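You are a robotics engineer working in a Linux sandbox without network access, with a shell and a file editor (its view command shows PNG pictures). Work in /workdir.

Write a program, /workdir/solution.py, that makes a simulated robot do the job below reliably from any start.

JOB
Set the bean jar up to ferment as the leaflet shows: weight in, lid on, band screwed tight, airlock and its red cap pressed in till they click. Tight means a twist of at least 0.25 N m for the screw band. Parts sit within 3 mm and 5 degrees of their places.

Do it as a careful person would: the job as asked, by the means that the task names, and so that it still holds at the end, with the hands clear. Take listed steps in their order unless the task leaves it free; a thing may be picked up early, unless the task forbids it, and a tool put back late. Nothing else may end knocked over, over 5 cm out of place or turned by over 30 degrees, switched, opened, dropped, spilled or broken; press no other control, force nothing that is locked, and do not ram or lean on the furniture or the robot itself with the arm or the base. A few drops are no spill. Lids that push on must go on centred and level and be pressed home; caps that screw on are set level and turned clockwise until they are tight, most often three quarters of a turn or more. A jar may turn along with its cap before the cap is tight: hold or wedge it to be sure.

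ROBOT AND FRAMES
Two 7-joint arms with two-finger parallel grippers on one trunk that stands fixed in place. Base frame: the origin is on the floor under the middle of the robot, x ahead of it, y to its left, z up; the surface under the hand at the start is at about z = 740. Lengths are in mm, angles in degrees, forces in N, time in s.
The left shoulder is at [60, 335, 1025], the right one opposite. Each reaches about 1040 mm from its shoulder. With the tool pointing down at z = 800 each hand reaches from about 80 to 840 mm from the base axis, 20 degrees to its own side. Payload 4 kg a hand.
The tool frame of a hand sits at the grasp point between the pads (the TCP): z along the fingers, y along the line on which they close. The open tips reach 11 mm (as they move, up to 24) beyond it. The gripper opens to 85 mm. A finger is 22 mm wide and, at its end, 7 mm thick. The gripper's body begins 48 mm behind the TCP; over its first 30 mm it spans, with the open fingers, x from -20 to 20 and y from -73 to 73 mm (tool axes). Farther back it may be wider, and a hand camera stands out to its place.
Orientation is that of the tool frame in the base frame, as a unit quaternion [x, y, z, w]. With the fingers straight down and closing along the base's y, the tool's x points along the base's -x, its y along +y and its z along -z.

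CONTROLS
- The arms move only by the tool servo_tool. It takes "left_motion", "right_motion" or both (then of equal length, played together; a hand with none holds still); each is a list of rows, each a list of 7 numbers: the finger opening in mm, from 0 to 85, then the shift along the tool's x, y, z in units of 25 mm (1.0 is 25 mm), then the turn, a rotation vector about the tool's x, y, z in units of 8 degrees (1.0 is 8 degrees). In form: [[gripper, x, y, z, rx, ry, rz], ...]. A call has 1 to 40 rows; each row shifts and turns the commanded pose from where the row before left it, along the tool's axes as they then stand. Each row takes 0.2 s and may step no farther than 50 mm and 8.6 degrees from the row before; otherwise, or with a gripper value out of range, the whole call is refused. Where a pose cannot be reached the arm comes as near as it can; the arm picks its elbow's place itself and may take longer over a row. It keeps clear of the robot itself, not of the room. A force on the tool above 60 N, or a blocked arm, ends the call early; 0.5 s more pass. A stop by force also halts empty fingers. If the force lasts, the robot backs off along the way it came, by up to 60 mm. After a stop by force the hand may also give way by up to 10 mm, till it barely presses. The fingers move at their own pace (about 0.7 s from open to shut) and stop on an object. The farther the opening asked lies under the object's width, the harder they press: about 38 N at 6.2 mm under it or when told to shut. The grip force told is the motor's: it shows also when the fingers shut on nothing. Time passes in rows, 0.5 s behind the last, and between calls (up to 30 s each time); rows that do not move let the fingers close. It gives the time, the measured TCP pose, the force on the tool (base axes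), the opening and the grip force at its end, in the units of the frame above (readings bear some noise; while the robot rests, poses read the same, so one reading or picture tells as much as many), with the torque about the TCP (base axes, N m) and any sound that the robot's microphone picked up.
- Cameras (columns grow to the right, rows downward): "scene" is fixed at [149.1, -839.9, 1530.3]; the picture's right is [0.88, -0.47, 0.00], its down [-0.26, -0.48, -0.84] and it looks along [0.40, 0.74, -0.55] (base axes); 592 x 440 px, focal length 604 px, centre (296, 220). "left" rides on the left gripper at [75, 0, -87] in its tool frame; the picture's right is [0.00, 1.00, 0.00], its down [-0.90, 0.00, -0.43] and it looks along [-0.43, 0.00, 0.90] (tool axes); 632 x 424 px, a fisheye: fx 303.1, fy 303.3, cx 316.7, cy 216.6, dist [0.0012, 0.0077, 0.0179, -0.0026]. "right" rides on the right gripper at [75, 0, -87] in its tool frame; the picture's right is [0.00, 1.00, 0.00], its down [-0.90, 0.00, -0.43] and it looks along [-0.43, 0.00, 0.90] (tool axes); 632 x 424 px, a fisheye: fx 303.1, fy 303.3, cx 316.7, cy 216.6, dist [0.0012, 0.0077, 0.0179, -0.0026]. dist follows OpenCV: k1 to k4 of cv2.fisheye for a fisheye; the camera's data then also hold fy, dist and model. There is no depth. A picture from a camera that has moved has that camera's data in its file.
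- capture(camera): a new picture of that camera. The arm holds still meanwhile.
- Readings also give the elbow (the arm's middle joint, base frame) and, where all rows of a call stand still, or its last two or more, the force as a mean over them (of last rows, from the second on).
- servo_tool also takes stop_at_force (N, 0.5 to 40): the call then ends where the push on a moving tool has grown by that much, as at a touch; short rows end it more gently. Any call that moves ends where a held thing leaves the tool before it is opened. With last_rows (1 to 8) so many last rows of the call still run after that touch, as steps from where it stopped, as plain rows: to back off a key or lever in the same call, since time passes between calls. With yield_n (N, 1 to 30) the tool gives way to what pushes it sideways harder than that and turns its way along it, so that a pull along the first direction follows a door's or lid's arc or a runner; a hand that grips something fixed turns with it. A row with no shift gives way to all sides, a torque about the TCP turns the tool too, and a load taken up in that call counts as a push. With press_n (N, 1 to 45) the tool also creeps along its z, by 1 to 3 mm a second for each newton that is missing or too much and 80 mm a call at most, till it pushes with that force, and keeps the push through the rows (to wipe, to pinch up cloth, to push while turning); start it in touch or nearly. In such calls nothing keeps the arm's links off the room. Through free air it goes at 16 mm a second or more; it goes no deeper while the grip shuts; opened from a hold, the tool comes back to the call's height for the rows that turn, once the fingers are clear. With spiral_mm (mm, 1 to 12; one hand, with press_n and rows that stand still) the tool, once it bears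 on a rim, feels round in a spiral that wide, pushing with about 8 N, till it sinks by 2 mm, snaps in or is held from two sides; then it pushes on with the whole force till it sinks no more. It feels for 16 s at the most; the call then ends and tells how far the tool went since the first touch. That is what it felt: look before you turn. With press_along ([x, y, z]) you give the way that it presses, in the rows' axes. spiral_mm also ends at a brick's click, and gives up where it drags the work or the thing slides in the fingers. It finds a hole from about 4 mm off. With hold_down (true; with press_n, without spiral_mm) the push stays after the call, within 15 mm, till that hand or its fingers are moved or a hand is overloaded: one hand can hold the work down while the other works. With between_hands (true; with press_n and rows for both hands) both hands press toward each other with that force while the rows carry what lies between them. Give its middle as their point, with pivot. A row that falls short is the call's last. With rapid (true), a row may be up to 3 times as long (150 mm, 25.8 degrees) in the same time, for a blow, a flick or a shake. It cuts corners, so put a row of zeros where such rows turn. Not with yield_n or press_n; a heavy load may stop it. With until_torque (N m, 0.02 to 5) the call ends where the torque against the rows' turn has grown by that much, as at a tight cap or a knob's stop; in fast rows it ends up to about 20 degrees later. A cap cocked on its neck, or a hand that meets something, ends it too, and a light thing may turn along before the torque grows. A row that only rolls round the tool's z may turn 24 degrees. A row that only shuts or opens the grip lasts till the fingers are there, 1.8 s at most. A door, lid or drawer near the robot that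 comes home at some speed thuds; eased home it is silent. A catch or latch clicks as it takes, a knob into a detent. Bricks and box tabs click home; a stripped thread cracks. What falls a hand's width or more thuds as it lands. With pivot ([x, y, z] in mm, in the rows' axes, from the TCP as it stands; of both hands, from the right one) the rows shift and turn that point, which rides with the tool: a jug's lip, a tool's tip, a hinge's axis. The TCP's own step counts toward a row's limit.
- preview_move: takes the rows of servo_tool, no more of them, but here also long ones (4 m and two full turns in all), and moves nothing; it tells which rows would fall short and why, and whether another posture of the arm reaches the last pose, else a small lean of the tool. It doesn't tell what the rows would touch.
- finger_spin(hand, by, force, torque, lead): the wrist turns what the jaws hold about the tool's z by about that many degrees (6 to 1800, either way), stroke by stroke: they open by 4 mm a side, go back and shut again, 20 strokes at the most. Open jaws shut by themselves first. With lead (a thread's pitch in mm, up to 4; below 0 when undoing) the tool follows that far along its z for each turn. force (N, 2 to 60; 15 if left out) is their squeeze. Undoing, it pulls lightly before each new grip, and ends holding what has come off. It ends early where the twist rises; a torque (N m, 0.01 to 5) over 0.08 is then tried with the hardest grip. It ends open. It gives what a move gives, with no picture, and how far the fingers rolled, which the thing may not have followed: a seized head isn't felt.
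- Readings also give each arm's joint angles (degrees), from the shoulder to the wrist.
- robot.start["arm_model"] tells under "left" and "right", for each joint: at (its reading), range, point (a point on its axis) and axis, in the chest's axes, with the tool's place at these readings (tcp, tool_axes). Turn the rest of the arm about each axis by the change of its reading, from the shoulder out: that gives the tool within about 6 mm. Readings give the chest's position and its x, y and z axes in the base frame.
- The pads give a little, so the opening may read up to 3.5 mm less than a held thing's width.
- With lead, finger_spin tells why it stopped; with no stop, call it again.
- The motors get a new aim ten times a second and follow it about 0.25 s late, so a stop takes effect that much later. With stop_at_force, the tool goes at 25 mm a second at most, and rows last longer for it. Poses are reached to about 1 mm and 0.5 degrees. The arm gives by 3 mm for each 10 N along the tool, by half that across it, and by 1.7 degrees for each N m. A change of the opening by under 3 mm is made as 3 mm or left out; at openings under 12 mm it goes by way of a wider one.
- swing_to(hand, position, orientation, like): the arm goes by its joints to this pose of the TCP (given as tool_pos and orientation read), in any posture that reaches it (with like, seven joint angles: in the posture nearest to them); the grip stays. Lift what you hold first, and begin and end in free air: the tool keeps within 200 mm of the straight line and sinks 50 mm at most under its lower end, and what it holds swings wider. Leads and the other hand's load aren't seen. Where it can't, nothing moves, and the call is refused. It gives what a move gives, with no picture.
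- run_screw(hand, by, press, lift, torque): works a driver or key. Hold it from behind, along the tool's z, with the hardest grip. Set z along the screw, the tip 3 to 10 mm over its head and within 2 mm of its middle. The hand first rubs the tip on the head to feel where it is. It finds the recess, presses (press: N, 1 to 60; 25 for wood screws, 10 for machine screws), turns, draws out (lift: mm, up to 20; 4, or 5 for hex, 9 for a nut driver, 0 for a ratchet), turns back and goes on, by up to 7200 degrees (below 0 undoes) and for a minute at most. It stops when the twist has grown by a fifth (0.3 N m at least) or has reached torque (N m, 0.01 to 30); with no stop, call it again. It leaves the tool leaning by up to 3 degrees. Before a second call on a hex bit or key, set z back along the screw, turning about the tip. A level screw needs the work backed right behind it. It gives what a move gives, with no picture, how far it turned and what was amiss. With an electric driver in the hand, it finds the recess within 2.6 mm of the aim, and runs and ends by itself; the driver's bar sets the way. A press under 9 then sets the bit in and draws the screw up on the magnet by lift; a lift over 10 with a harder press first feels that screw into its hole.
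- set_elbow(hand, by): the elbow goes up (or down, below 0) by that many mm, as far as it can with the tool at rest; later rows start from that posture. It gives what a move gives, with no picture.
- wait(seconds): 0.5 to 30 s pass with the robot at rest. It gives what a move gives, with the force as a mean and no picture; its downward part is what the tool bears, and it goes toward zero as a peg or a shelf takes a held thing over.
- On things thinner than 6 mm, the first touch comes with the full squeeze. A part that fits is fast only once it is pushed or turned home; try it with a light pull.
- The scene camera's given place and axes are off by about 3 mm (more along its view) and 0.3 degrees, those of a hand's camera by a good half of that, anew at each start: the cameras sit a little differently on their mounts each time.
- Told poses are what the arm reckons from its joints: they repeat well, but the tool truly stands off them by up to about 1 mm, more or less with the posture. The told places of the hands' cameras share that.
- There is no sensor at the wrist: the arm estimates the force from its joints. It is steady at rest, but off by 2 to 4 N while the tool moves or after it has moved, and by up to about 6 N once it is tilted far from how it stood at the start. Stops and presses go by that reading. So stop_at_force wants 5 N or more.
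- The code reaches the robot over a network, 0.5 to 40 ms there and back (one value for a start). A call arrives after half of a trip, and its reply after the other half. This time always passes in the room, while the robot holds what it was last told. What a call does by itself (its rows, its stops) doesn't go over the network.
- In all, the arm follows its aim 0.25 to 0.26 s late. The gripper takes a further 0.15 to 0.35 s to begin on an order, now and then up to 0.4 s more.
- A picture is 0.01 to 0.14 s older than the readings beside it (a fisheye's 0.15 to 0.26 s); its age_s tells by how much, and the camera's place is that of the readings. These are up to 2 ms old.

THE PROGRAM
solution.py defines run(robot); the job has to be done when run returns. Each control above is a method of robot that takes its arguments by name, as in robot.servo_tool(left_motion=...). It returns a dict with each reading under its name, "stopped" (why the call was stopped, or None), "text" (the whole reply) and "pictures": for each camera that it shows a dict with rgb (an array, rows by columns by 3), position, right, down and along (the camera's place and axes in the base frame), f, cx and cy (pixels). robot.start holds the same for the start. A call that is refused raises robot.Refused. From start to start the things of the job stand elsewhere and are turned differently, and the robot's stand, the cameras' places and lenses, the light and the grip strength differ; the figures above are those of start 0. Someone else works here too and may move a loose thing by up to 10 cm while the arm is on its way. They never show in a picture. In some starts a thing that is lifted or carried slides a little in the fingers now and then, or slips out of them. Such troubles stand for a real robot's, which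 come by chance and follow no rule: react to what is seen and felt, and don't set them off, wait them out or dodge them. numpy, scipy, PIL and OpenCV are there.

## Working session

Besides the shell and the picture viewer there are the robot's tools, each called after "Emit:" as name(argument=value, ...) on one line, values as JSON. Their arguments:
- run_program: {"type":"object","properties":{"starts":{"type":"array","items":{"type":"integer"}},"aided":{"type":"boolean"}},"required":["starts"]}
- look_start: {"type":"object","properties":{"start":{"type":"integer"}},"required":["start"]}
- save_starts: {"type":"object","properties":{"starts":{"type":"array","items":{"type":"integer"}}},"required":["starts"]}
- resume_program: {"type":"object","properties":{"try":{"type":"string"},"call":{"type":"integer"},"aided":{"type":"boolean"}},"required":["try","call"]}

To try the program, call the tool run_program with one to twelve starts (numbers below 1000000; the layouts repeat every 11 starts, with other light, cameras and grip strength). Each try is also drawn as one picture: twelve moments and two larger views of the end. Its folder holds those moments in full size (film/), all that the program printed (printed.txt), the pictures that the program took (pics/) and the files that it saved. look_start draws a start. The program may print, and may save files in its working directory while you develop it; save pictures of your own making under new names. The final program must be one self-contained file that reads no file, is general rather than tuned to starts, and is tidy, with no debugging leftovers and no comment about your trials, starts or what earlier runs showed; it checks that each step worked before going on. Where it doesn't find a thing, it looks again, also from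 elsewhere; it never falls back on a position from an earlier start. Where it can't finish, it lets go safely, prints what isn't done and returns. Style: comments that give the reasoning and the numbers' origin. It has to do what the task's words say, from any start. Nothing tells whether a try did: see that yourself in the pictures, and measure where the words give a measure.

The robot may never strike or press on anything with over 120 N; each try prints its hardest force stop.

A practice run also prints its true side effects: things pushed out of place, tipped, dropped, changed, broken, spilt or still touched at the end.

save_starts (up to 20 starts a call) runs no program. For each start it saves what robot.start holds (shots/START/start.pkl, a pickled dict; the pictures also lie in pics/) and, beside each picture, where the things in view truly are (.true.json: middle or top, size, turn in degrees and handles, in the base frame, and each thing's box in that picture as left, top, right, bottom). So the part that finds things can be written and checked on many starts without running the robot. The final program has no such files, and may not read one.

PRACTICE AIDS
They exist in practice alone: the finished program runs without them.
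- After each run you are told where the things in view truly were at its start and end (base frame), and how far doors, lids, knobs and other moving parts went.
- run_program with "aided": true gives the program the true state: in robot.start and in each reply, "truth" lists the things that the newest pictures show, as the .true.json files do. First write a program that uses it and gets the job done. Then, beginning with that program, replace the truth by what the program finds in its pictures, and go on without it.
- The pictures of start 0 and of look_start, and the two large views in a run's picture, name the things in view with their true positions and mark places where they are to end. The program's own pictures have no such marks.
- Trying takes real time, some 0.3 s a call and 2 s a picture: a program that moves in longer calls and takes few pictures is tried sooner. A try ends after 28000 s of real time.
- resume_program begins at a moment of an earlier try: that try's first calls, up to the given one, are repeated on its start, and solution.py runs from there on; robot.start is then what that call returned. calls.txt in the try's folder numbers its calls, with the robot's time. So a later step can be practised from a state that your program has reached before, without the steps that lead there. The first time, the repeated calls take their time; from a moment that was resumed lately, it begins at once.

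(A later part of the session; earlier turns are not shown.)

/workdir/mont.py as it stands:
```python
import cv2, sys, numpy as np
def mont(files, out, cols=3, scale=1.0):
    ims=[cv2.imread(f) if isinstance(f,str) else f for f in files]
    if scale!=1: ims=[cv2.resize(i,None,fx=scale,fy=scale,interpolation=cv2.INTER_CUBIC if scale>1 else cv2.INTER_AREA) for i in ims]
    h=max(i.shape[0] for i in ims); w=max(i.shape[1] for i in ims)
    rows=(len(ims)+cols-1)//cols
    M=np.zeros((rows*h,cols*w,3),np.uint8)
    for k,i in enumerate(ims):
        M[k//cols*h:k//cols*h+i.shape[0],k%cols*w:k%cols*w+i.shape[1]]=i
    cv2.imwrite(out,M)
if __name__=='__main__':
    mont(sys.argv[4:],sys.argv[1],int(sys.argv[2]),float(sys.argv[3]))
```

View /workdir/view/a.png

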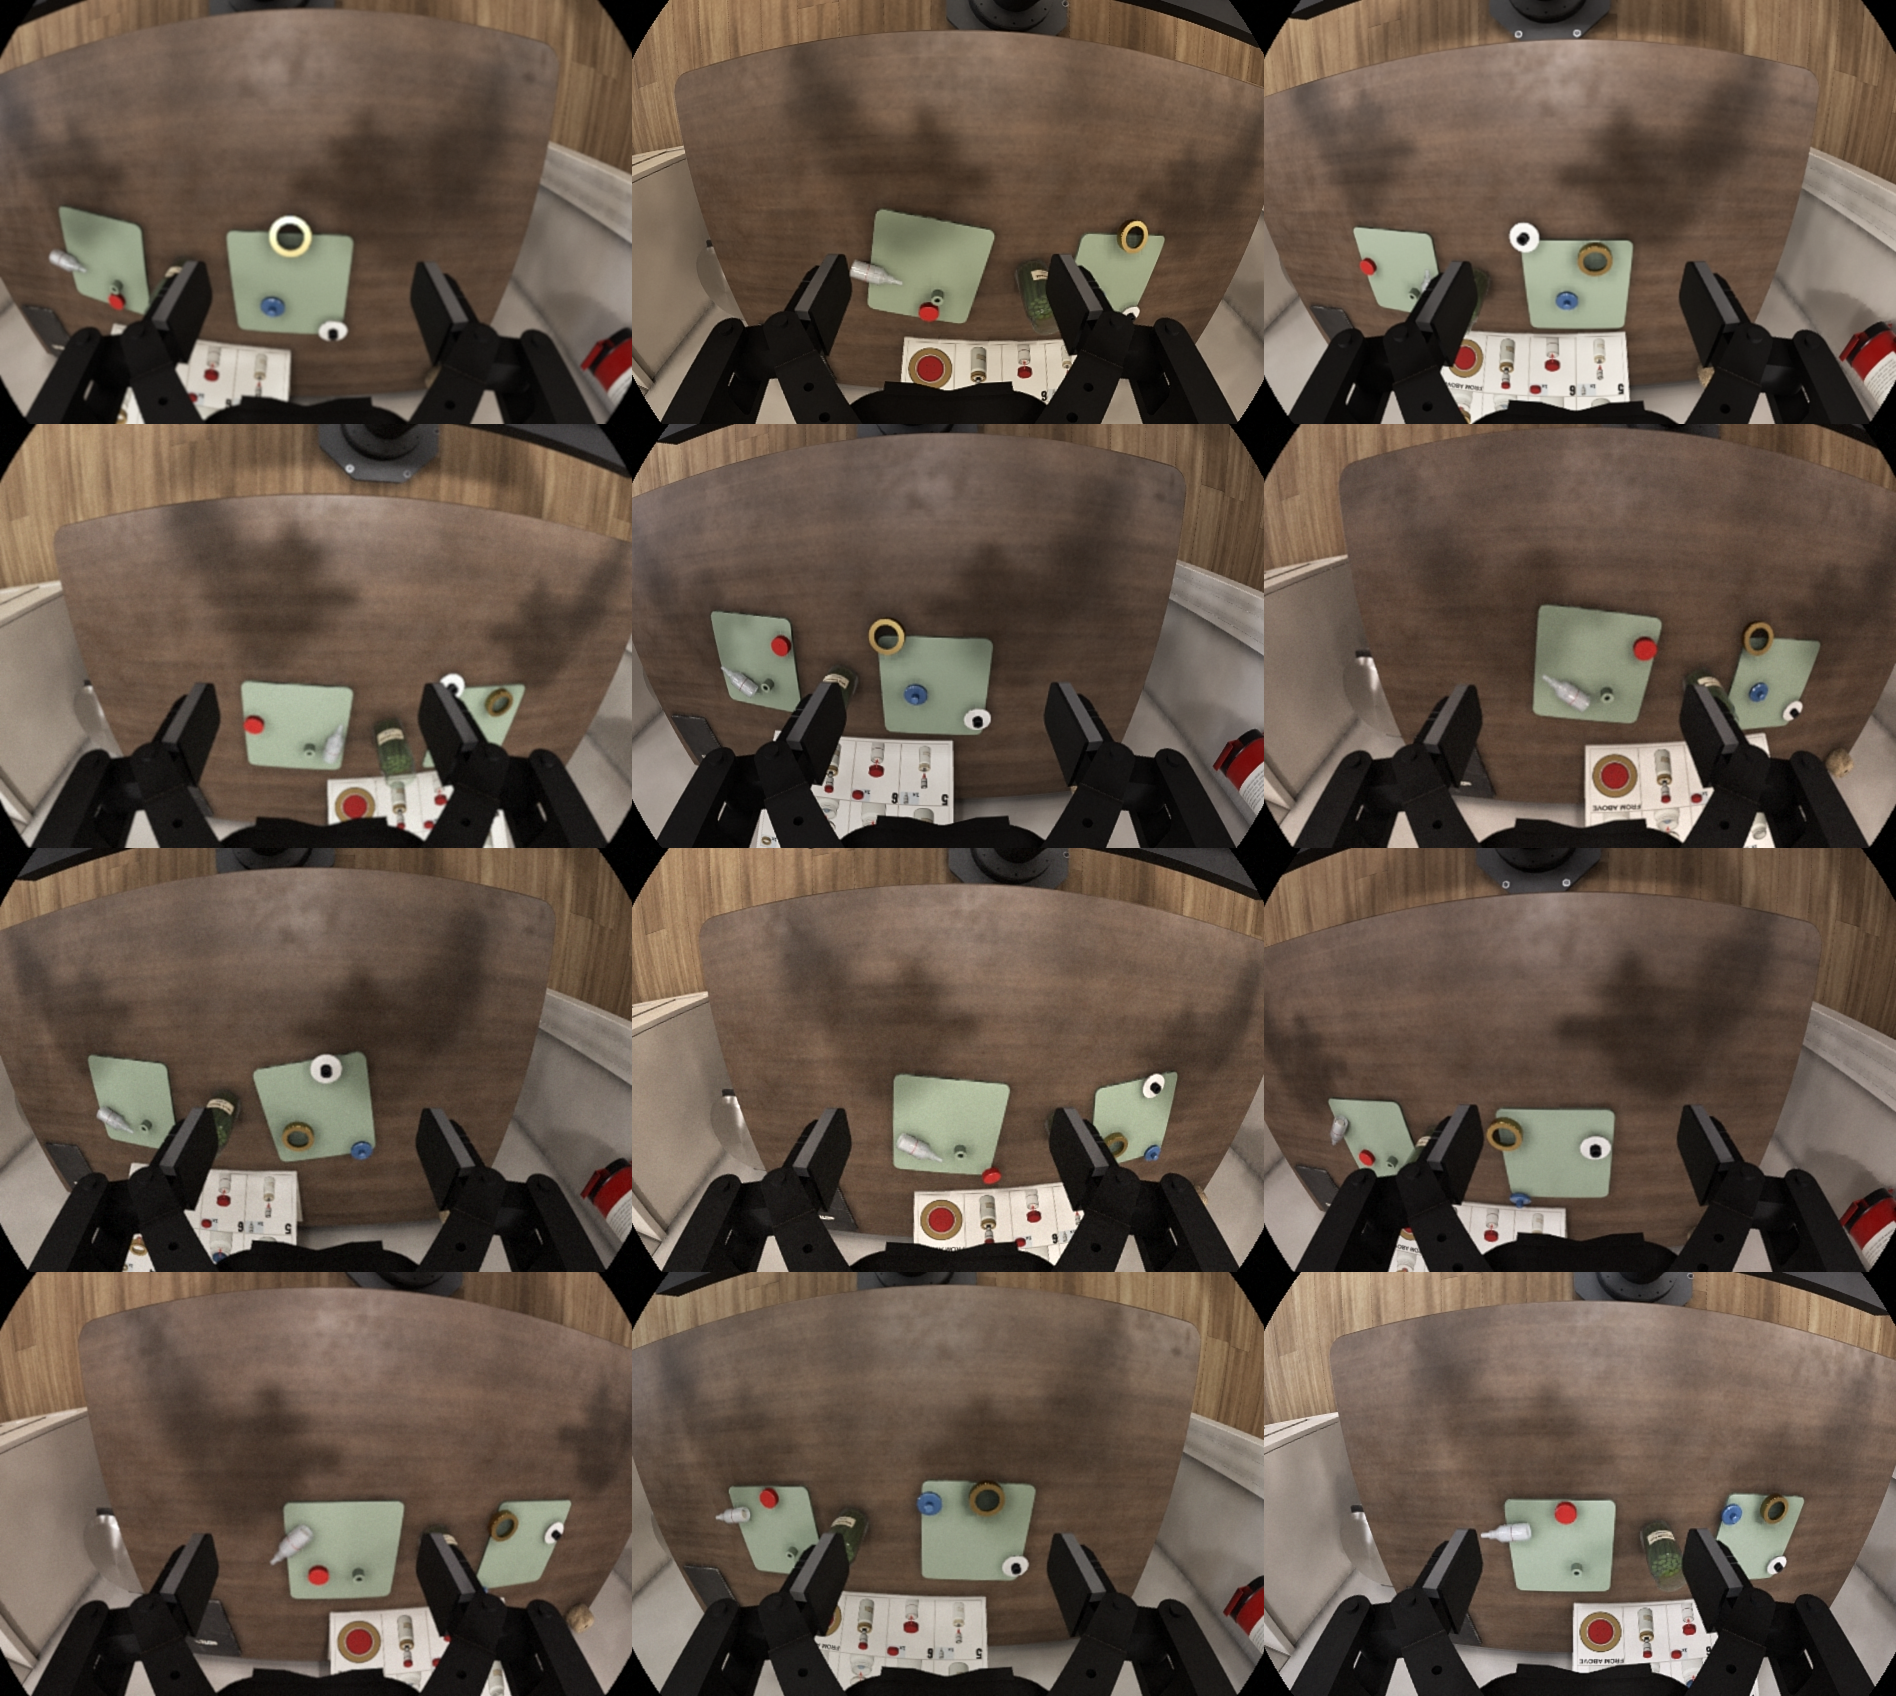

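```bash
cd /workdir; python3 -c "
import cv2
a=cv2.imread('shots/3/pics/000_scene.png')[50:360,0:280]
b=cv2.imread('shots/4/pics/000_scene.png')[20:340,305:592]
from mont import mont
mont([a,b],'view/a.png',2,3.3)
"
```

```text
(no output)
```

View /workdir/view/a.png

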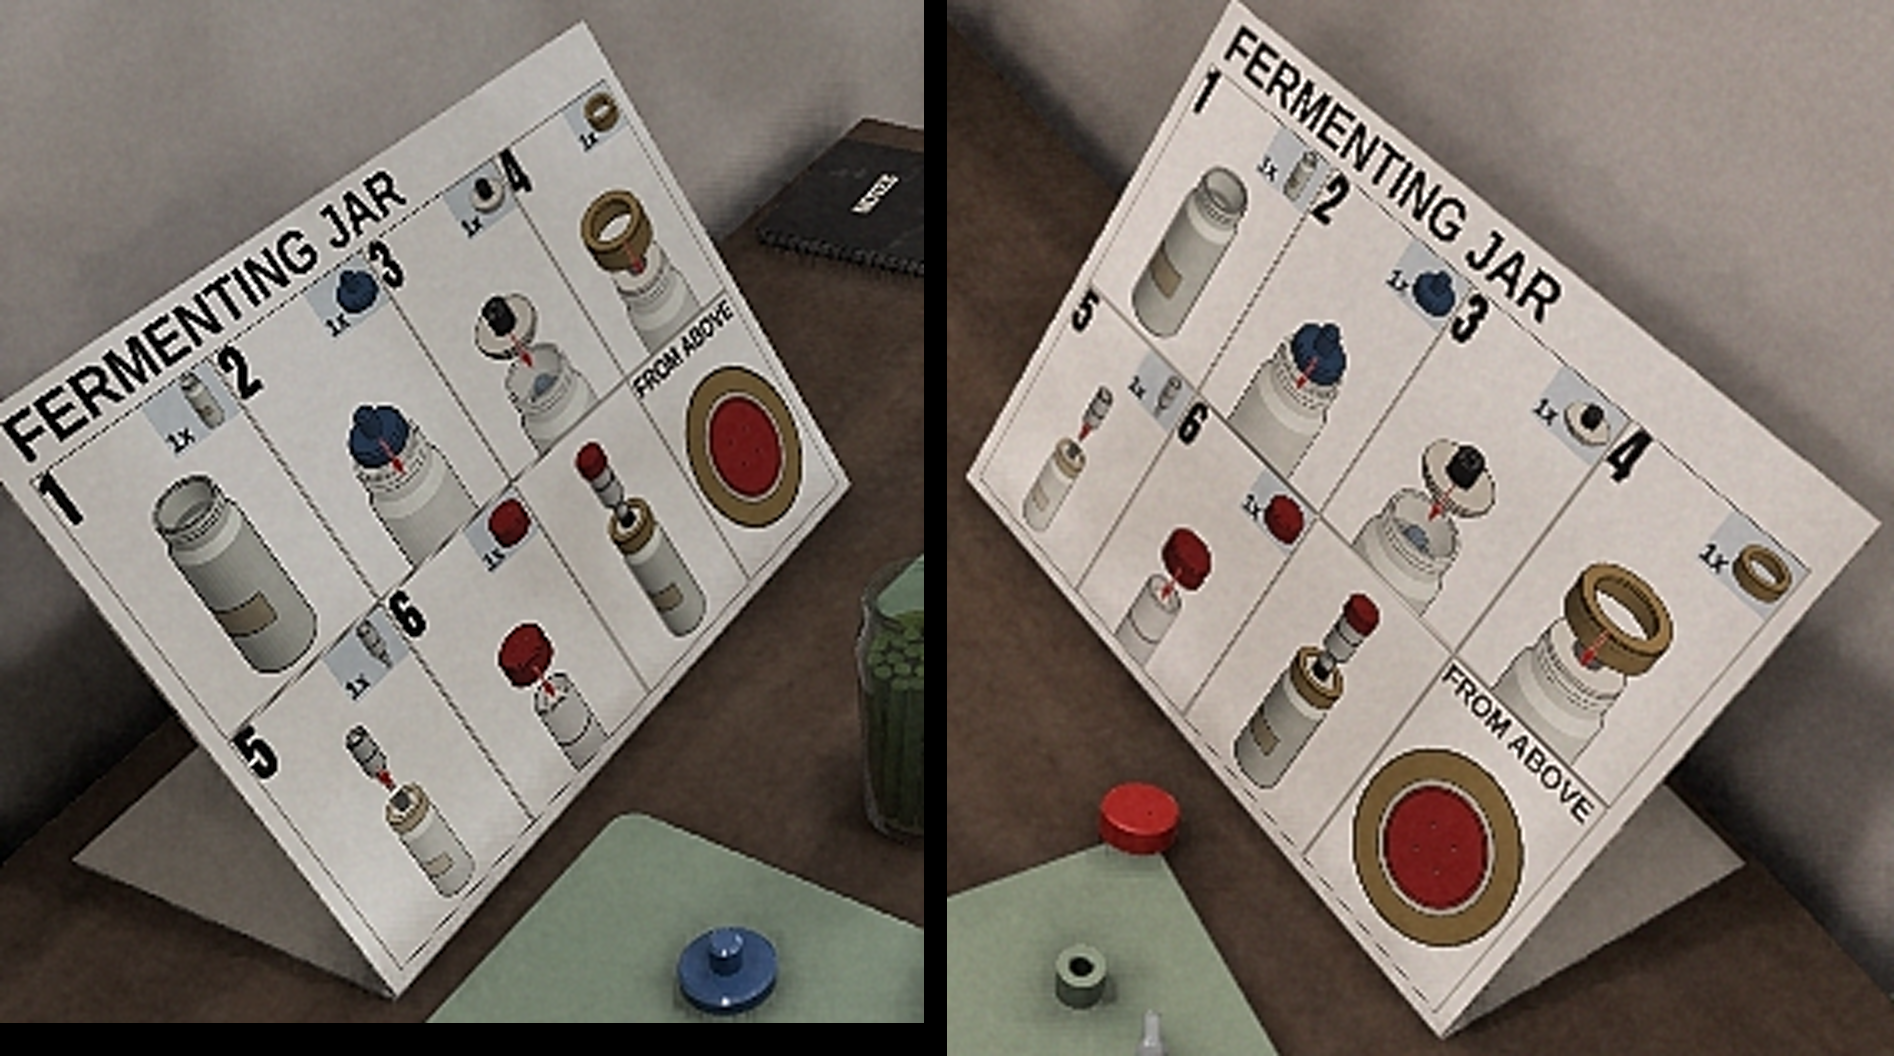

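```bash
cd /workdir; mkdir -p dev; cat > dev/xlib.py <<'E'
import numpy as np, cv2, pickle, time
from scipy.spatial.transform import Rotation as Rot
A=np.array
def unit(v): v=A(v,float); return v/np.linalg.norm(v)
def rot(axis,deg): return Rot.from_rotvec(unit(axis)*np.radians(deg)).as_matrix()
DOWN=np.diag([-1.,1,-1])
def down(yaw=0,pitch=0): return rot([0,0,1],yaw)@rot([0,1,0],-pitch)@DOWN
class X:
    def __init__(s,robot):
        s.r=robot; s.last=robot.start; s.n=0
        s.grip={h:min(85.,robot.start[h+'_gripper_width']) for h in('left','right')}
        s.truth={}
        s.note(robot.start)
    def note(s,o):
        s.last={**s.last,**o}
        t=o.get('truth')
        if t:
            if isinstance(t,dict): t=t.get('things',t)
            for k in t: s.truth[k['name']]=k
        return o
    def pose(s,h): return A(s.last[h+'_tool_pos'],float),Rot.from_quat(s.last[h+'_orientation']).as_matrix()
    def rows(s,h,p1,R1,step=40,turn=8,n=None,frm=None):
        p0,R0=frm or s.pose(h); p1=A(p1,float)
        rv=Rot.from_matrix(R0.T@R1).as_rotvec()
        n=n or max(1,int(np.ceil(max(np.linalg.norm(p1-p0)/step,np.degrees(np.linalg.norm(rv))/turn))))
        out=[]
        for i in range(n):
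            R=R0@Rot.from_rotvec(rv*i/n).as_matrix()
            out.append([float(s.grip[h]),*map(float,R.T@(p1-p0)/n/25),*map(float,np.degrees(rv)/n/8)])
        return out
    def servo(s,h,rows,**k):
        for i in range(0,len(rows),40):
            o=s.note(s.r.servo_tool(**{h+'_motion':rows[i:i+40]},**k))
            if o['stopped']: break
        s.show(h,o)
        return o
    def show(s,h,o,tag=''):
        print(tag,h,'t',o.get('time'),'pos',o[h+'_tool_pos'],'F',o[h+'_contact_force'],'T',o[h+'_ft_torque'],'w',o[h+'_gripper_width'],o[h+'_grasp_force'],'J',o[h+'_joint angles'],'STOP' if o['stopped'] else '',o['stopped'] or '', {k:v for k,v in o.items() if not k.startswith(('left','right','chest')) and k not in('text','time','pictures','stopped','truth')} or '')
    def go(s,h,p,R=None,step=40,turn=8,**k):
        if R is None: R=s.pose(h)[1]
        o=s.servo(h,s.rows(h,p,R,step,turn),**k)
        q,Q=s.pose(h); e=np.linalg.norm(q-p); a=np.degrees(Rot.from_matrix(Q.T@R).magnitude())
        if e>1 or a>0.5: print('   off',np.round(q-p,1),round(a,2))
        return o
    def fingers(s,h,w,n=2):
        s.grip[h]=w
        return s.servo(h,[[float(w),0,0,0,0,0,0]]*n)
    def cap(s,c,tag=''):
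        o=s.note(s.r.capture(camera=c)); p=o['pictures'][c]
        pickle.dump(dict(pic=p,truth=o.get('truth'),read={k:v for k,v in o.items() if k not in('pictures','text','truth')}),open('x%02d_%s_%s.pkl'%(s.n,c,tag),'wb')); s.n+=1
        return p
    def T(s,n): return A(s.truth[n]['centre'],float)
CAM=A([75.,0,-87]); ALONG=unit([-.43,0,.9])
def view(target,dist,R):
    return A(target,float)-R@(CAM+ALONG*dist)
E
cat > dev/e1.py <<'E'
def run(robot):
    x=X(robot)
    print(robot.start.get('truth'))
    o=x.go('left',x.pose('left')[0]+[0,0,10]); print(o['text']); print(o.keys(), o['pictures'].keys())
    for h,names in (('left',['screw band','pickle weight','vented lid']),('right',['airlock','airlock cap'])):
        for n in names:
            t=x.T(n); R=down()
            x.go(h,[t[0],t[1],930],R)
            x.go(h,[t[0],t[1],t[2]+45],R); x.cap(h,n.replace(' ','_'))
            x.go(h,[t[0],t[1],t[2]+100],R); x.cap(h,n.replace(' ','_'))
            x.go(h,[t[0],t[1],930],R)
        x.go(h,[450,250 if h=='left' else -250,1000],R)
    t=x.T('bean jar'); h='left'
    x.go(h,[t[0],t[1],950],R); x.cap(h,'jar')
    x.go(h,[t[0],t[1],900],R); x.cap(h,'jar')
    x.go(h,[t[0],t[1],950],R)
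    x.go(h,[t[0]-50,t[1]+50,950],down(-30,40))
    R=down(-30,65)
    x.go(h,view([t[0],t[1],850],170,R),R); x.cap(h,'jarside')
    x.cap('scene')
E
cat > b.sh <<'E'
#!/bin/bash
cat "$@" > /workdir/solution.py
E
chmod +x b.sh; ./b.sh dev/xlib.py dev/e1.py
```

```text
(no output)
```

Emit:
run_program(starts=[0], aided=true)

```text
start 0: the program ran to its end; ended at 43 s after 42 calls; force stops 0; side effects: none; picture: runs/002_start0/film.png
truly, at the start (base frame, mm): bean jar middle [660.0, -24.0, 807.0], turned -70.0 degrees; pickle weight middle [619.0, 216.0, 761.0], turned -174.0 degrees; vented lid middle [674.0, 282.0, 759.0], turned 83.0 degrees; screw band middle [584.0, 119.0, 755.0], turned -170.0 degrees; airlock middle [653.0, -143.0, 764.0], turned -107.0 degrees; airlock cap middle [732.0, -229.0, 755.0], turned -171.0 degrees; pale green peg board middle [685.0, -196.0, 754.0], turned -95.0 degrees; pale green board middle [698.0, 182.0, 744.0], turned -99.0 degrees
truly, at the end (base frame, mm): bean jar middle [660.0, -24.0, 807.0], turned -70.0 degrees; pickle weight middle [619.0, 216.0, 761.0], turned -174.0 degrees; screw band middle [584.0, 119.0, 755.0], turned -170.0 degrees; airlock middle [653.0, -143.0, 764.0], turned -107.0 degrees; airlock cap middle [732.0, -229.0, 755.0], turned -171.0 degrees; pale green board middle [698.0, 182.0, 744.0], turned -99.0 degrees; pale green peg board middle [685.0, -196.0, 754.0], turned -95.0 degrees; fermenting leaflet middle [959.0, 61.0, 873.0], turned -90.0 degrees
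 w 85.1 0.0 J [-6.4, 50.5, -27.7, 54.3, 21.5, 79.7, 164.0]   
   off [ 0.1 -1.2 -0.4] 0.47
 left t 18.2 pos [449.5, 250.2, 998.8] F [0.8, 2.5, -0.3] T [-0.28, -0.02, -0.07] w 85.1 0.0 J [-15.7, 18.3, -35.9, 97.5, 11.6, 67.6, 156.4]   
   off [-0.5  0.2 -1.2] 0.49
 right t 20.3 pos [653.4, -142.4, 929.5] F [-0.4, 0.2, -0.6] T [-0.12, 0.07, 0.03] w 85.1 0.0 J [7.8, 50.9, -24.9, 52.5, 19.4, 80.1, 152.3]   
 right t 21.6 pos [653.4, -143.1, 810.4] F [0.5, -1.8, -0.3] T [0.24, -0.1, 0.16] w 85.1 0.7 J [6.9, 57.3, -23.8, 62.5, 21.9, 64.1, 149.7]   
   off [ 0.4 -0.1  1.4] 0.26
 right t 22.6 pos [652.2, -142.6, 863.5] F [-0.4, -1.6, -1.7] T [0.17, -0.06, -0.07] w 85.1 0.0 J [7.0, 53.8, -24.8, 59.5, 21.1, 70.5, 150.4]   
   off [-0.8  0.4 -0.5] 0.11
 right t 24.3 pos [653.3, -142.8, 928.9] F [0.7, 0.2, 0.7] T [-0.15, -0.04, -0.04] w 85.1 0.0 J [7.5, 50.9, -25.7, 53.0, 20.1, 79.7, 151.9]   
   off [ 0.3  0.2 -1.1] 0.2
 right t 25.4 pos [732.6, -228.9, 929.5] F [0.3, 0.3, -1.1] T [-0.18, -0.13, -0.16] w 85.1 0.1 J [3.4, 62.3, -24.5, 27.3, 21.3, 92.6, 165.7]   
 right t 27.5 pos [731.6, -228.8, 800.5] F [-0.5, -0.2, -1.1] T [-0.13, -0.23, 0.05] w 85.1 0.1 J [1.3, 66.6, -23.7, 42.5, 22.6, 74.1, 162.3]   
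 right t 29.2 pos [732.5, -230.1, 855.3] F [-0.5, 0.6, -0.5] T [-0.06, -0.08, 0.15] w 85.1 0.1 J [1.7, 63.8, -24.3, 38.3, 21.9, 80.8, 163.4]   
   off [ 0.5 -1.1  0.3] 0.0
 right t 30.1 pos [731.4, -228.8, 930.7] F [1.8, -0.1, 0.5] T [0.09, 0.22, 0.03] w 85.1 0.1 J [3.3, 61.7, -24.4, 28.4, 21.3, 92.0, 165.4]   
 right t 32.4 pos [450.4, -248.9, 999.4] F [1.4, -0.2, -0.9] T [0.13, -0.11, -0.09] w 85.1 0.1 J [-12.3, 17.8, -31.5, 97.2, 10.0, 67.7, 158.3]   
   off [ 0.4  1.1 -0.6] 0.11
 left t 35.3 pos [658.7, -24.5, 950.7] F [0.4, 3.7, -1.0] T [-0.46, -0.02, -0.06] w 85.1 0.0 J [29.7, 69.9, -25.3, 4.7, 24.5, 105.8, 148.3]   
   off [-1.3 -0.5  0.7] 0.16
 left t 36.4 pos [659.9, -24.2, 900.7] F [0.2, 0.3, -0.7] T [0.01, -0.04, -0.06] w 85.1 0.1 J [26.2, 66.9, -26.0, 22.3, 23.7, 92.8, 144.3]   
 left t 37.4 pos [660.3, -24.0, 948.9] F [1.1, 2.0, 0.0] T [-0.25, -0.09, 0.01] w 85.1 0.1 J [29.9, 70.2, -24.5, 4.2, 24.3, 105.8, 148.5]   
   off [ 0.3  0.  -1.1] 0.34
 left t 40.0 pos [609.9, 26.4, 950.6] F [-0.1, 1.9, -1.4] T [-0.27, -0.33, -0.27] w 85.1 0.1 J [10.0, 30.5, -26.3, 103.6, 58.5, 13.9, 128.4]   
 left t 42.8 pos [608.6, 4.9, 881.1] F [-0.9, 2.8, -0.8] T [-0.35, -0.15, -0.23] w 85.1 0.0 J [55.6, 49.9, 34.7, 124.9, 11.0, -56.3, 149.7]   
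   off [ 0.1 -0.8  1.5] 0.13
```

```bash
cd /workdir; ls runs/002_start0 runs/002_start0/*/ | head -80; head -c 6000 runs/002_start0/printed.txt; head -20 runs/002_start0/calls.txt
```

```text
runs/002_start0:
calls.txt
film
film.png
pics
printed.txt
solution.py
x00_left_screw_band.pkl
x01_left_screw_band.pkl
x02_left_pickle_weight.pkl
x03_left_pickle_weight.pkl
x04_left_vented_lid.pkl
x05_left_vented_lid.pkl
x06_right_airlock.pkl
x07_right_airlock.pkl
x08_right_airlock_cap.pkl
x09_right_airlock_cap.pkl
x10_left_jar.pkl
x11_left_jar.pkl
x12_left_jarside.pkl
x13_scene_.pkl

runs/002_start0/film/:
00_0s.png
01_5s.png
02_10s.png
03_10s.png
04_16s.png
05_22s.png
06_27s.png
07_35s.png
08_43s.png
09_43s.png
10_43s.png
11_43s.png

runs/002_start0/pics/:
000_left.json
000_left.png
000_right.json
000_right.png
000_scene.json
000_scene.png
005_left.json
005_left.png
007_left.json
007_left.png
012_left.json
012_left.png
014_left.json
014_left.png
018_left.json
018_left.png
021_left.json
021_left.png
027_right.json
027_right.png
029_right.json
029_right.png
034_right.json
034_right.png
036_right.json
036_right.png
041_left.json
041_left.png
043_left.json
043_left.png
048_left.json
048_left.png
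049_scene.json
049_scene.png
[{'name': 'bean jar', 'centre': [660.0, -24.0, 807.0], 'size': [62.0, 62.0, 135.0], 'yaw': -70.0, 'tilt': 0, 'foot_top_z': [740.0, 875.0]}, {'name': 'pickle weight', 'centre': [619.0, 216.0, 761.0], 'size': [44.0, 44.0, 26.0], 'yaw': -174.0, 'tilt': 0, 'foot_top_z': [748.0, 774.0]}, {'name': 'vented lid', 'centre': [674.0, 282.0, 759.0], 'size': [52.0, 52.0, 23.0], 'yaw': 83.0, 'tilt': 0, 'foot_top_z': [748.0, 771.0]}, {'name': 'screw band', 'centre': [584.0, 119.0, 755.0], 'size': [61.0, 61.0, 18.0], 'yaw': -170.0, 'tilt': 13, 'foot_top_z': [739.0, 772.0]}, {'name': 'airlock', 'centre': [653.0, -143.0, 764.0], 'size': [32.0, 32.0, 93.0], 'yaw': -107.0, 'tilt': 90, 'foot_top_z': [748.0, 780.0]}, {'name': 'airlock cap', 'centre': [732.0, -229.0, 755.0], 'size': [38.0, 38.0, 15.0], 'yaw': -171.0, 'tilt': 0, 'foot_top_z': [748.0, 763.0]}, {'name': 'pale green peg board', 'centre': [685.0, -196.0, 754.0], 'size': [200.0, 220.0, 28.0], 'yaw': -95.0, 'tilt': 0, 'foot_top_z': [740.0, 768.0]}, {'name': 'pale green board', 'centre': [698.0, 182.0, 744.0], 'size': [200.0, 220.0, 8.0], 'yaw': -99.0, 'tilt': 0, 'foot_top_z': [740.0, 748.0]}]
 left t 1.2 pos [426.8, 171.4, 1098.3] F [1.9, 1.6, 0.5] T [-0.14, 0.27, -0.2] w 85.1 0.0 J [-2.2, 14.6, -33.8, 82.6, 8.1, 85.2, 148.6]   
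time: 1.2
left_tool_pos: [426.8, 171.4, 1098.3]
left_orientation: [0.0, 1.0, 0.0, 0.001]
left_contact_force: [1.9, 1.6, 0.5]
left_ft_torque: [-0.14, 0.27, -0.2]
left_gripper_width: 85.1
left_grasp_force: 0.0
left_joint angles: [-2.2, 14.6, -33.8, 82.6, 8.1, 85.2, 148.6]
left_elbow: [162.0, 339.9, 1433.0]
right_tool_pos: [442.4, -125.0, 1099.3]
right_orientation: [0.0, 1.0, -0.001, 0.0]
right_contact_force: [0.0, 0.0, 0.1]
right_ft_torque: [-0.01, 0.0, 0.0]
right_gripper_width: 85.1
right_grasp_force: 0.0
right_joint angles: [7.4, 19.3, -30.5, 76.0, 9.7, 87.3, 143.0]
right_elbow: [195.1, -319.1, 1423.2]
left joints allow a turn about the tool's z of: [30.0, -330.0]
chest position: [0.0, 0.0, 1024.7]
chest axes: [[1.0, 0.0, 0.0], [0.0, 1.0, 0.0], [0.0, 0.0, 1.0]]
dict_keys(['stopped', 'text', 'time', 'left_tool_pos', 'left_orientation', 'left_contact_force', 'left_ft_torque', 'left_gripper_width', 'left_grasp_force', 'left_joint angles', 'left_elbow', 'right_tool_pos', 'right_orientation', 'right_contact_force', 'right_ft_torque', 'right_gripper_width', 'right_grasp_force', 'right_joint angles', 'right_elbow', "left joints allow a turn about the tool's z of", 'chest position', 'chest axes', 'truth', 'pictures']) dict_keys([])
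 left t 3.7 pos [584.4, 118.9, 930.5] F [-0.2, 2.2, 0.8] T [-0.28, -0.2, -0.1] w 85.1 0.0 J [7.5, 43.1, -28.5, 69.4, 20.1, 72.1, 144.4]   
 left t 5.0 pos [583.6, 118.6, 799.8] F [-1.4, 1.3, -1.1] T [-0.14, -0.34, -0.03] w 85.1 0.1 J [8.3, 52.1, -25.8, 78.1, 24.6, 55.6, 140.6]   
 left t 6.7 pos [583.6, 118.8, 854.4] F [-0.1, 1.5, -0.9] T [-0.15, -0.16, 0.09] w 85.1 0.0 J [8.2, 47.5, -26.1, 75.8, 21.6, 61.5, 142.9]   
 left t 7.7 pos [583.8, 119.0, 930.5] F [-1.9, 0.8, 0.1] T [0.03, -0.34, -0.08] w 85.1 0.0 J [7.7, 42.9, -28.1, 69.7, 19.7, 71.8, 144.7]   
 left t 8.8 pos [619.0, 216.7, 929.5] F [1.5, 0.1, -1.3] T [-0.01, 0.0, -0.01] w 85.1 0.1 J [-2.5, 44.2, -28.3, 67.4, 20.0, 73.4, 155.0]   
 left t 10.1 pos [619.6, 215.8, 806.3] F [0.9, 1.0, -0.3] T [-0.18, 0.04, -0.08] w 85.1 0.1 J [-1.6, 52.1, -25.7, 76.4, 24.7, 57.0, 151.2]   
   off [ 0.6 -0.2  0.3] 0.53
 left t 11.1 pos [618.9, 216.8, 861.3] F [0.0, 2.0, 0.1] T [-0.24, -0.09, -0.1] w 85.1 0.1 J [-2.9, 48.0, -27.8, 73.9, 22.7, 63.4, 152.8]   
 left t 12.0 pos [618.9, 215.7, 929.1] F [0.9, 1.8, -0.3] T [-0.16, 0.06, -0.1] w 85.1 0.0 J [-3.0, 44.1, -29.5, 68.1, 20.9, 72.8, 154.3]   
 left t 13.2 pos [674.8, 282.1, 929.7] F [-0.7, 1.6, 1.0] T [-0.29, -0.08, -0.05] w 85.1 0.1 J [-7.1, 50.6, -28.8, 54.4, 22.1, 79.5, 163.8]   
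 left t 14.6 pos [673.9, 282.4, 803.2] F [0.2, 0.7, -0.8] T [0.02, -0.05, 0.01] w 85.1 0.0 J [-6.9, 57.4, -25.3, 64.5, 24.0, 62.9, 161.4]   
 left t 15.6 pos [673.7, 282.4, 860.7] F [0.5, 0.8, 0.1] T [-0.01, -0.1, -0.08] w 85.1 0.0 J [-7.2, 53.4, -26.6, 61.8, 22.7, 69.2, 161.9]   
   off [-0.3  0.4  1.7] 0.49
 left t 16.5 pos [674.1, 280.8, 929.6] F [0.4, 1.8, -1.2] T [-0.08, 0.06, -0.13] w 85.1 0.0 J [-6.4, 50.5, -27.7, 54.3, 21.5, 79.7, 164.0]   
   off [ 0.1 -1.2 -0.4] 0.47
 left t 18.2 pos [449.5, 250.2, 998.8] F [0.8, 2.5, -0.3] T [-0.28, -0.02, -0.07] w 85.1 0.0 J [-15.7, 18.3, -35.9, 97.5, 11.6, 67.6, 156.4]   
   off [-0.5  0.2 -1.2] 0.49
 right t 20.3 pos [653.4, -142.4, 929.5] F [-0.4, 0.2, -0.6] T [-0.12, 0.07, 0.03] w 85.1 0.0 J [7.8, 50.9, -24.9, 52.5, 19.4, 80.1, 152.3]   
 right t 21.6 pos [653.4, -143.1, 810.4] F [0.5, -1.8, -0.3] T [0.24, -0.1, 0.16] w 85.1 0.7 J [6.9, 57.3, -23.8, 62.5, 21.9, 64.1, 149.7]   
   off [ 0.4 -0.1  1.4] 0.26
 right t 22.6 pos [652.2, -142.6, 863.5] F [-0.4, -1.6, -1.7] T [0.17, -0.06, -0.07] w 85.1 0.0 J [7.0, 53.8, -24.8, 59.5, 21.1, 70.5, 150.4]   
   off [-0.8  0.4 -0.5] 0.11
 right t 24.3 pos [653.3, -142.8, 928.9] F [0.7, 0.2, 0.7] T [-0.15, -0.04, -0.04] w 85.1 0.0 J [7.5, 50.9, -25.7, 53.0, 20.1, 79.7, 151.9]   
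   off [ 0.3  0.2 -1.1] 0.2
 right t 25.4 pos [732.6, -228.9, 929.5] F [0.3, 0.3, -1.1] T [-0.18, -0.13, -0.16] w 85.1 0.1 J [3.4, 62.3, -24.5, 27.3, 21.3, 92.6, 165.7]   
 right t 27.5 pos [731.6, -228.8, 800.5] F [-0.5, -0.2, -1.1] T [-0.13, -0.23, 0.05] w 85.1 0.1 J [1.3, 66.6, -23.7, 42.5, 22.6, 74.1, 162.3]   
 right t 29.2 pos [732.5, -230.1, 855.3] F [-0.5, 0.6, -0.5] T [-0.06, -0.08, 0.15] w 85.1 0.1 J [1.7, 63.8, -24.3, 38.3, 21.9, 80.8, 163.4]   
   off [ 0.5 -1.1  0.3] 0.0
 right t 30.1 pos [731.4, -228.8, 930.7] F [1.8, -0.1, 0.5] T [0.09, 0.22, 0.03] w 85.1 0.1 J [3.3, 61.7, -24.4, 28.4, 21.3, 92.0, 165.4]   
 right t 32.4 pos [450.4, -248.9, 999.4] F [1.4, -0.2, -0.9] T [0.13, -0.11, -0.09] w 85.1 0.1 J [-12.3, 17.8, -31.5, 97.2, 10.0, 67.7, 158.3]   
   off [ 0.4  1.1 -0.6] 0.11
 left t 35.3 pos [658.7, -24.5, 950.7] F [0.4, 3.7, -1.0] T [-0.46, -0.02, -0.061 1.2 s servo_tool
2 3.7 s servo_tool
3 5.0 s servo_tool
4 5.1 s capture
5 6.7 s servo_tool
6 6.8 s capture
7 7.7 s servo_tool
8 8.8 s servo_tool
9 10.1 s servo_tool
10 10.2 s capture
11 11.1 s servo_tool
12 11.1 s capture
13 12.0 s servo_tool
14 13.2 s servo_tool
15 14.6 s servo_tool
16 14.7 s capture
17 15.6 s servo_tool
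18 15.6 s capture
19 16.5 s servo_tool
20 18.2 s servo_tool
```

```bash
cd /workdir; P=runs/002_start0/pics; python3 mont.py view/a.png 3 1 $P/005_left.png $P/012_left.png $P/018_left.png $P/007_left.png $P/014_left.png $P/021_left.png $P/027_right.png $P/034_right.png $P/041_left.png $P/043_left.png $P/048_left.png $P/049_scene.png
```

```text
(no output)
```

View /workdir/view/a.png

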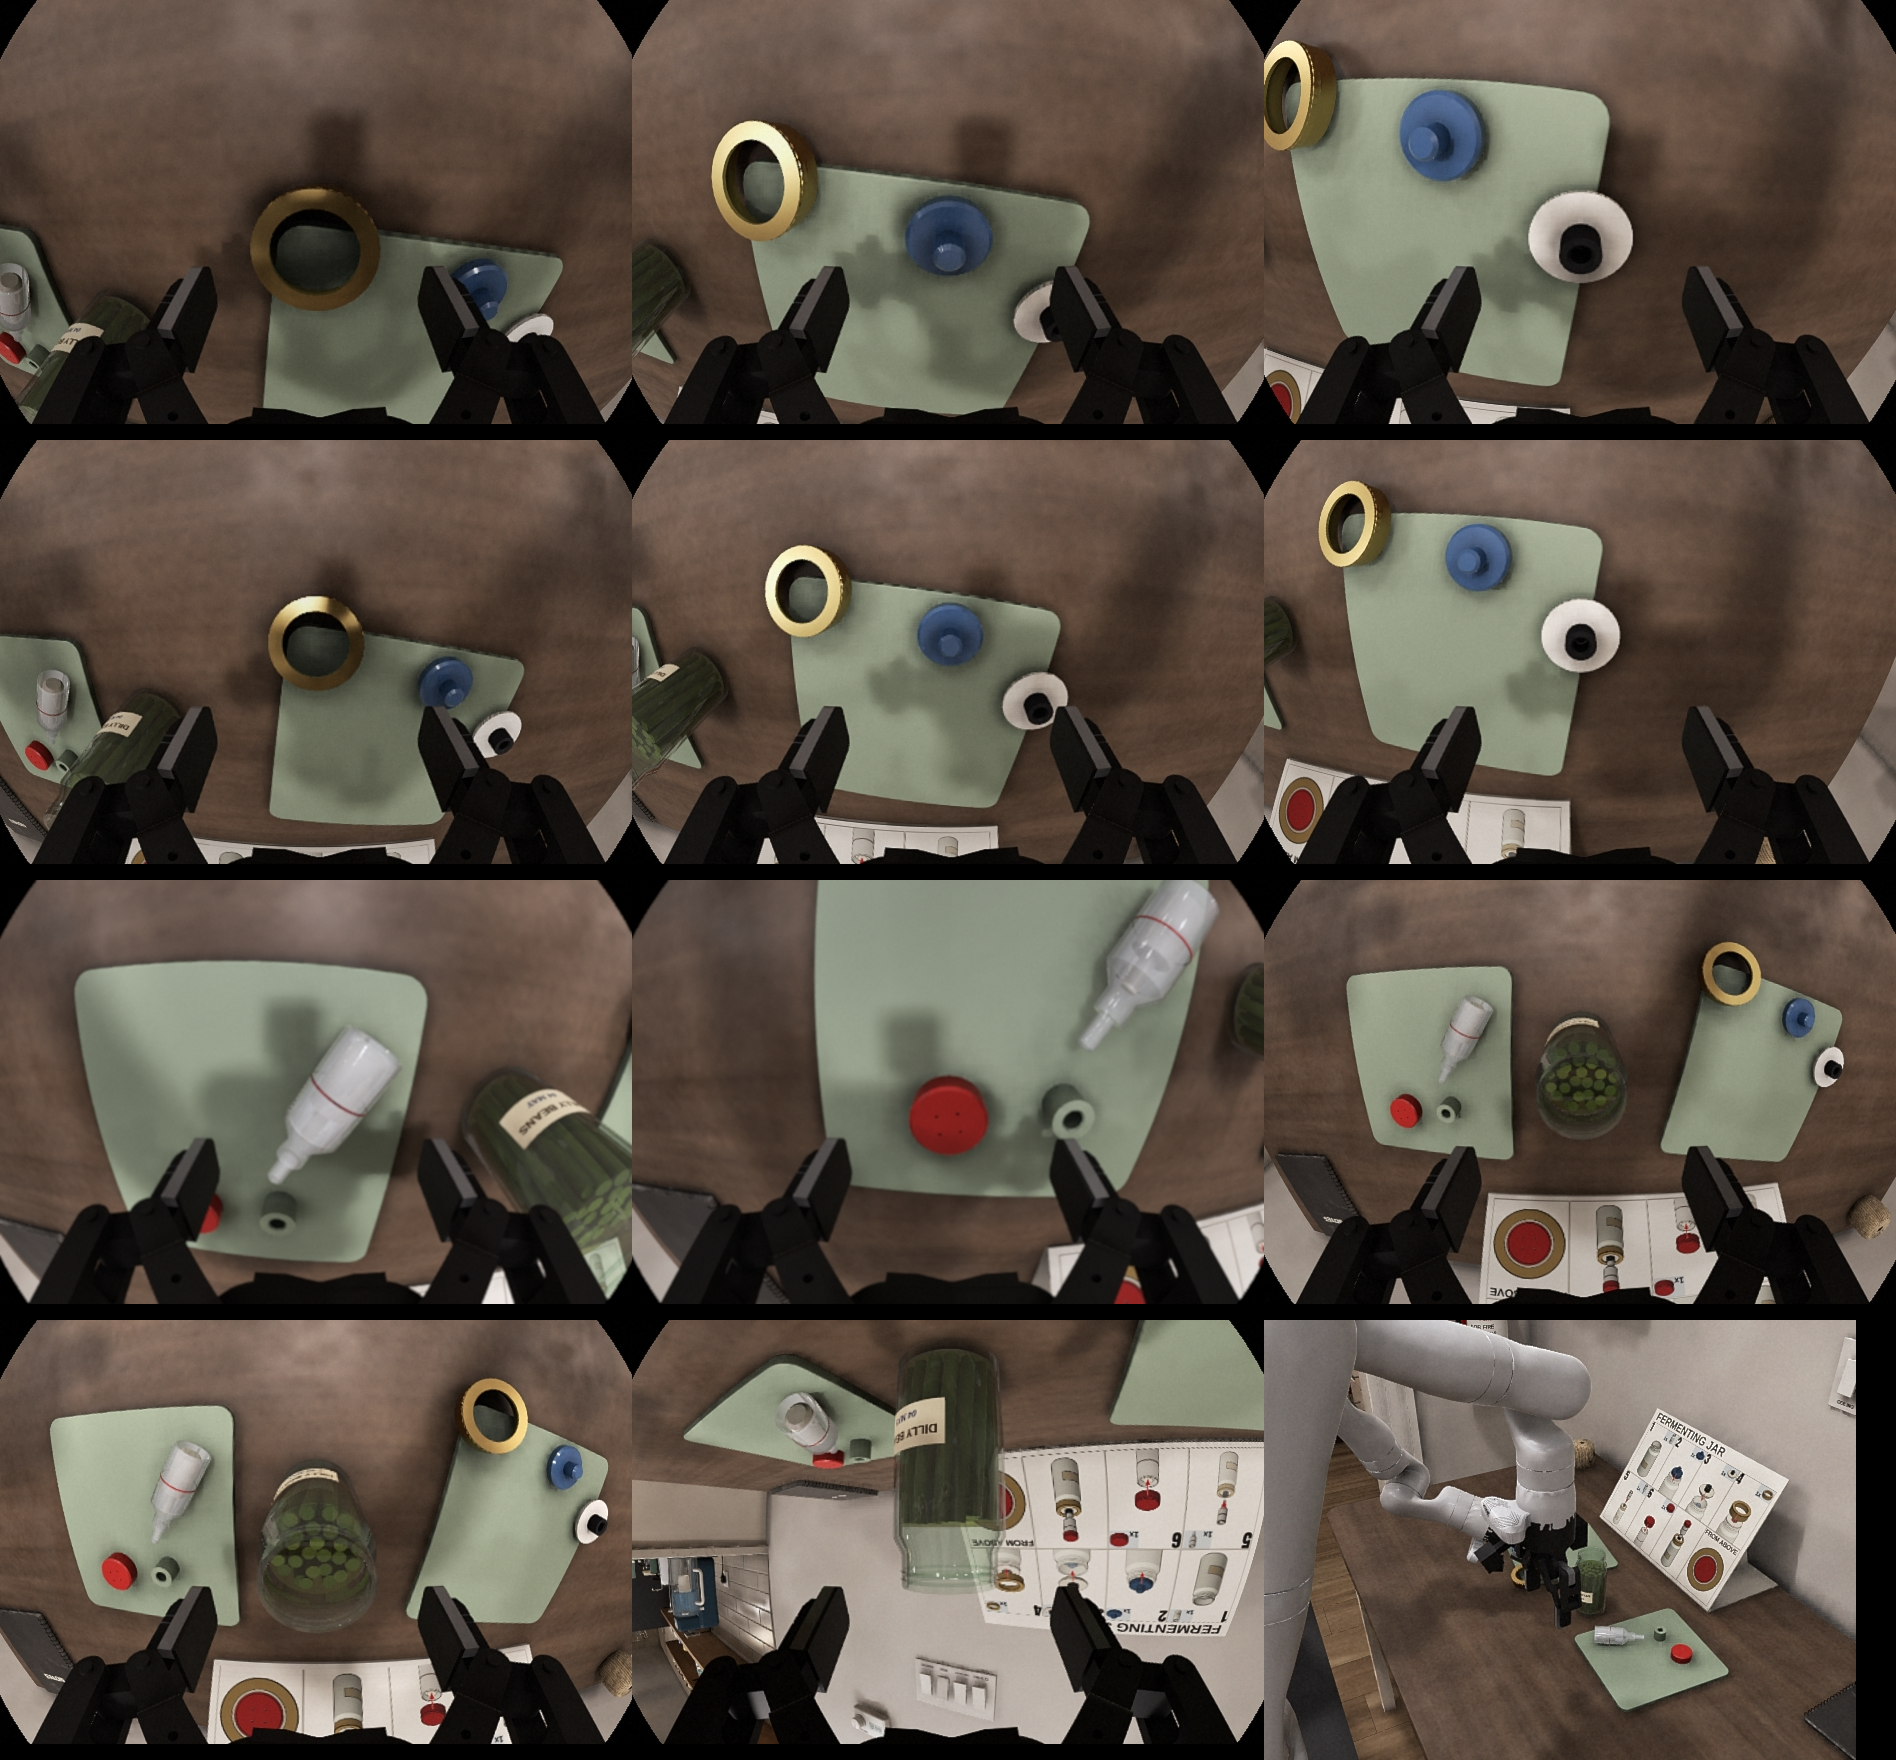

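```bash
cd /workdir; cat > dev/e2.py <<'E'
def run(robot):
    x=X(robot)
    # the right camera looks at the left hand from the side
    x.go('left',[520,60,900],down(0))
    R=down(70,64)
    x.go('right',[450,-200,1000],down(40,30))
    x.go('right',view([520,60,990],330,R),R); x.cap('right','hand0')
    x.go('left',[520,60,900],down(70)); x.cap('right','hand70')
    x.fingers('left',62,4); x.cap('right','hand70_62');x.cap('left','own62')
    x.fingers('left',38,4); x.cap('right','hand70_38');x.cap('left','own38')
    x.fingers('left',15,4); x.cap('right','hand70_15');x.cap('left','own15')
    x.fingers('left',0,4); x.cap('right','hand70_0');x.cap('left','own0')
    x.go('left',[520,60,900],down(160)); x.cap('right','hand160')
    x.fingers('left',85,4)
    x.go('left',[450,300,1000],down(90))
    x.go('left',[450,300,1000],down(0))
    # low views of parts
    x.go('right',[450,-250,1000],down(0,40))
    for h,names in (('left',['screw band','pickle weight','vented lid']),('right',['airlock','airlock cap'])):
        for n in names:
            t=x.T(n); R=down(0,35)
            p=view(t,150,R); p[2]+=12
            x.go(h,p+[0,0,80],R); x.go(h,p,R); x.cap(h,n.replace(' ','_')); x.go(h,p+[0,0,80],R)
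        x.go(h,[450,250 if h=='left' else -250,1000],R)
    print(x.truth)
E
./b.sh dev/xlib.py dev/e2.py
```

```text
(no output)
```

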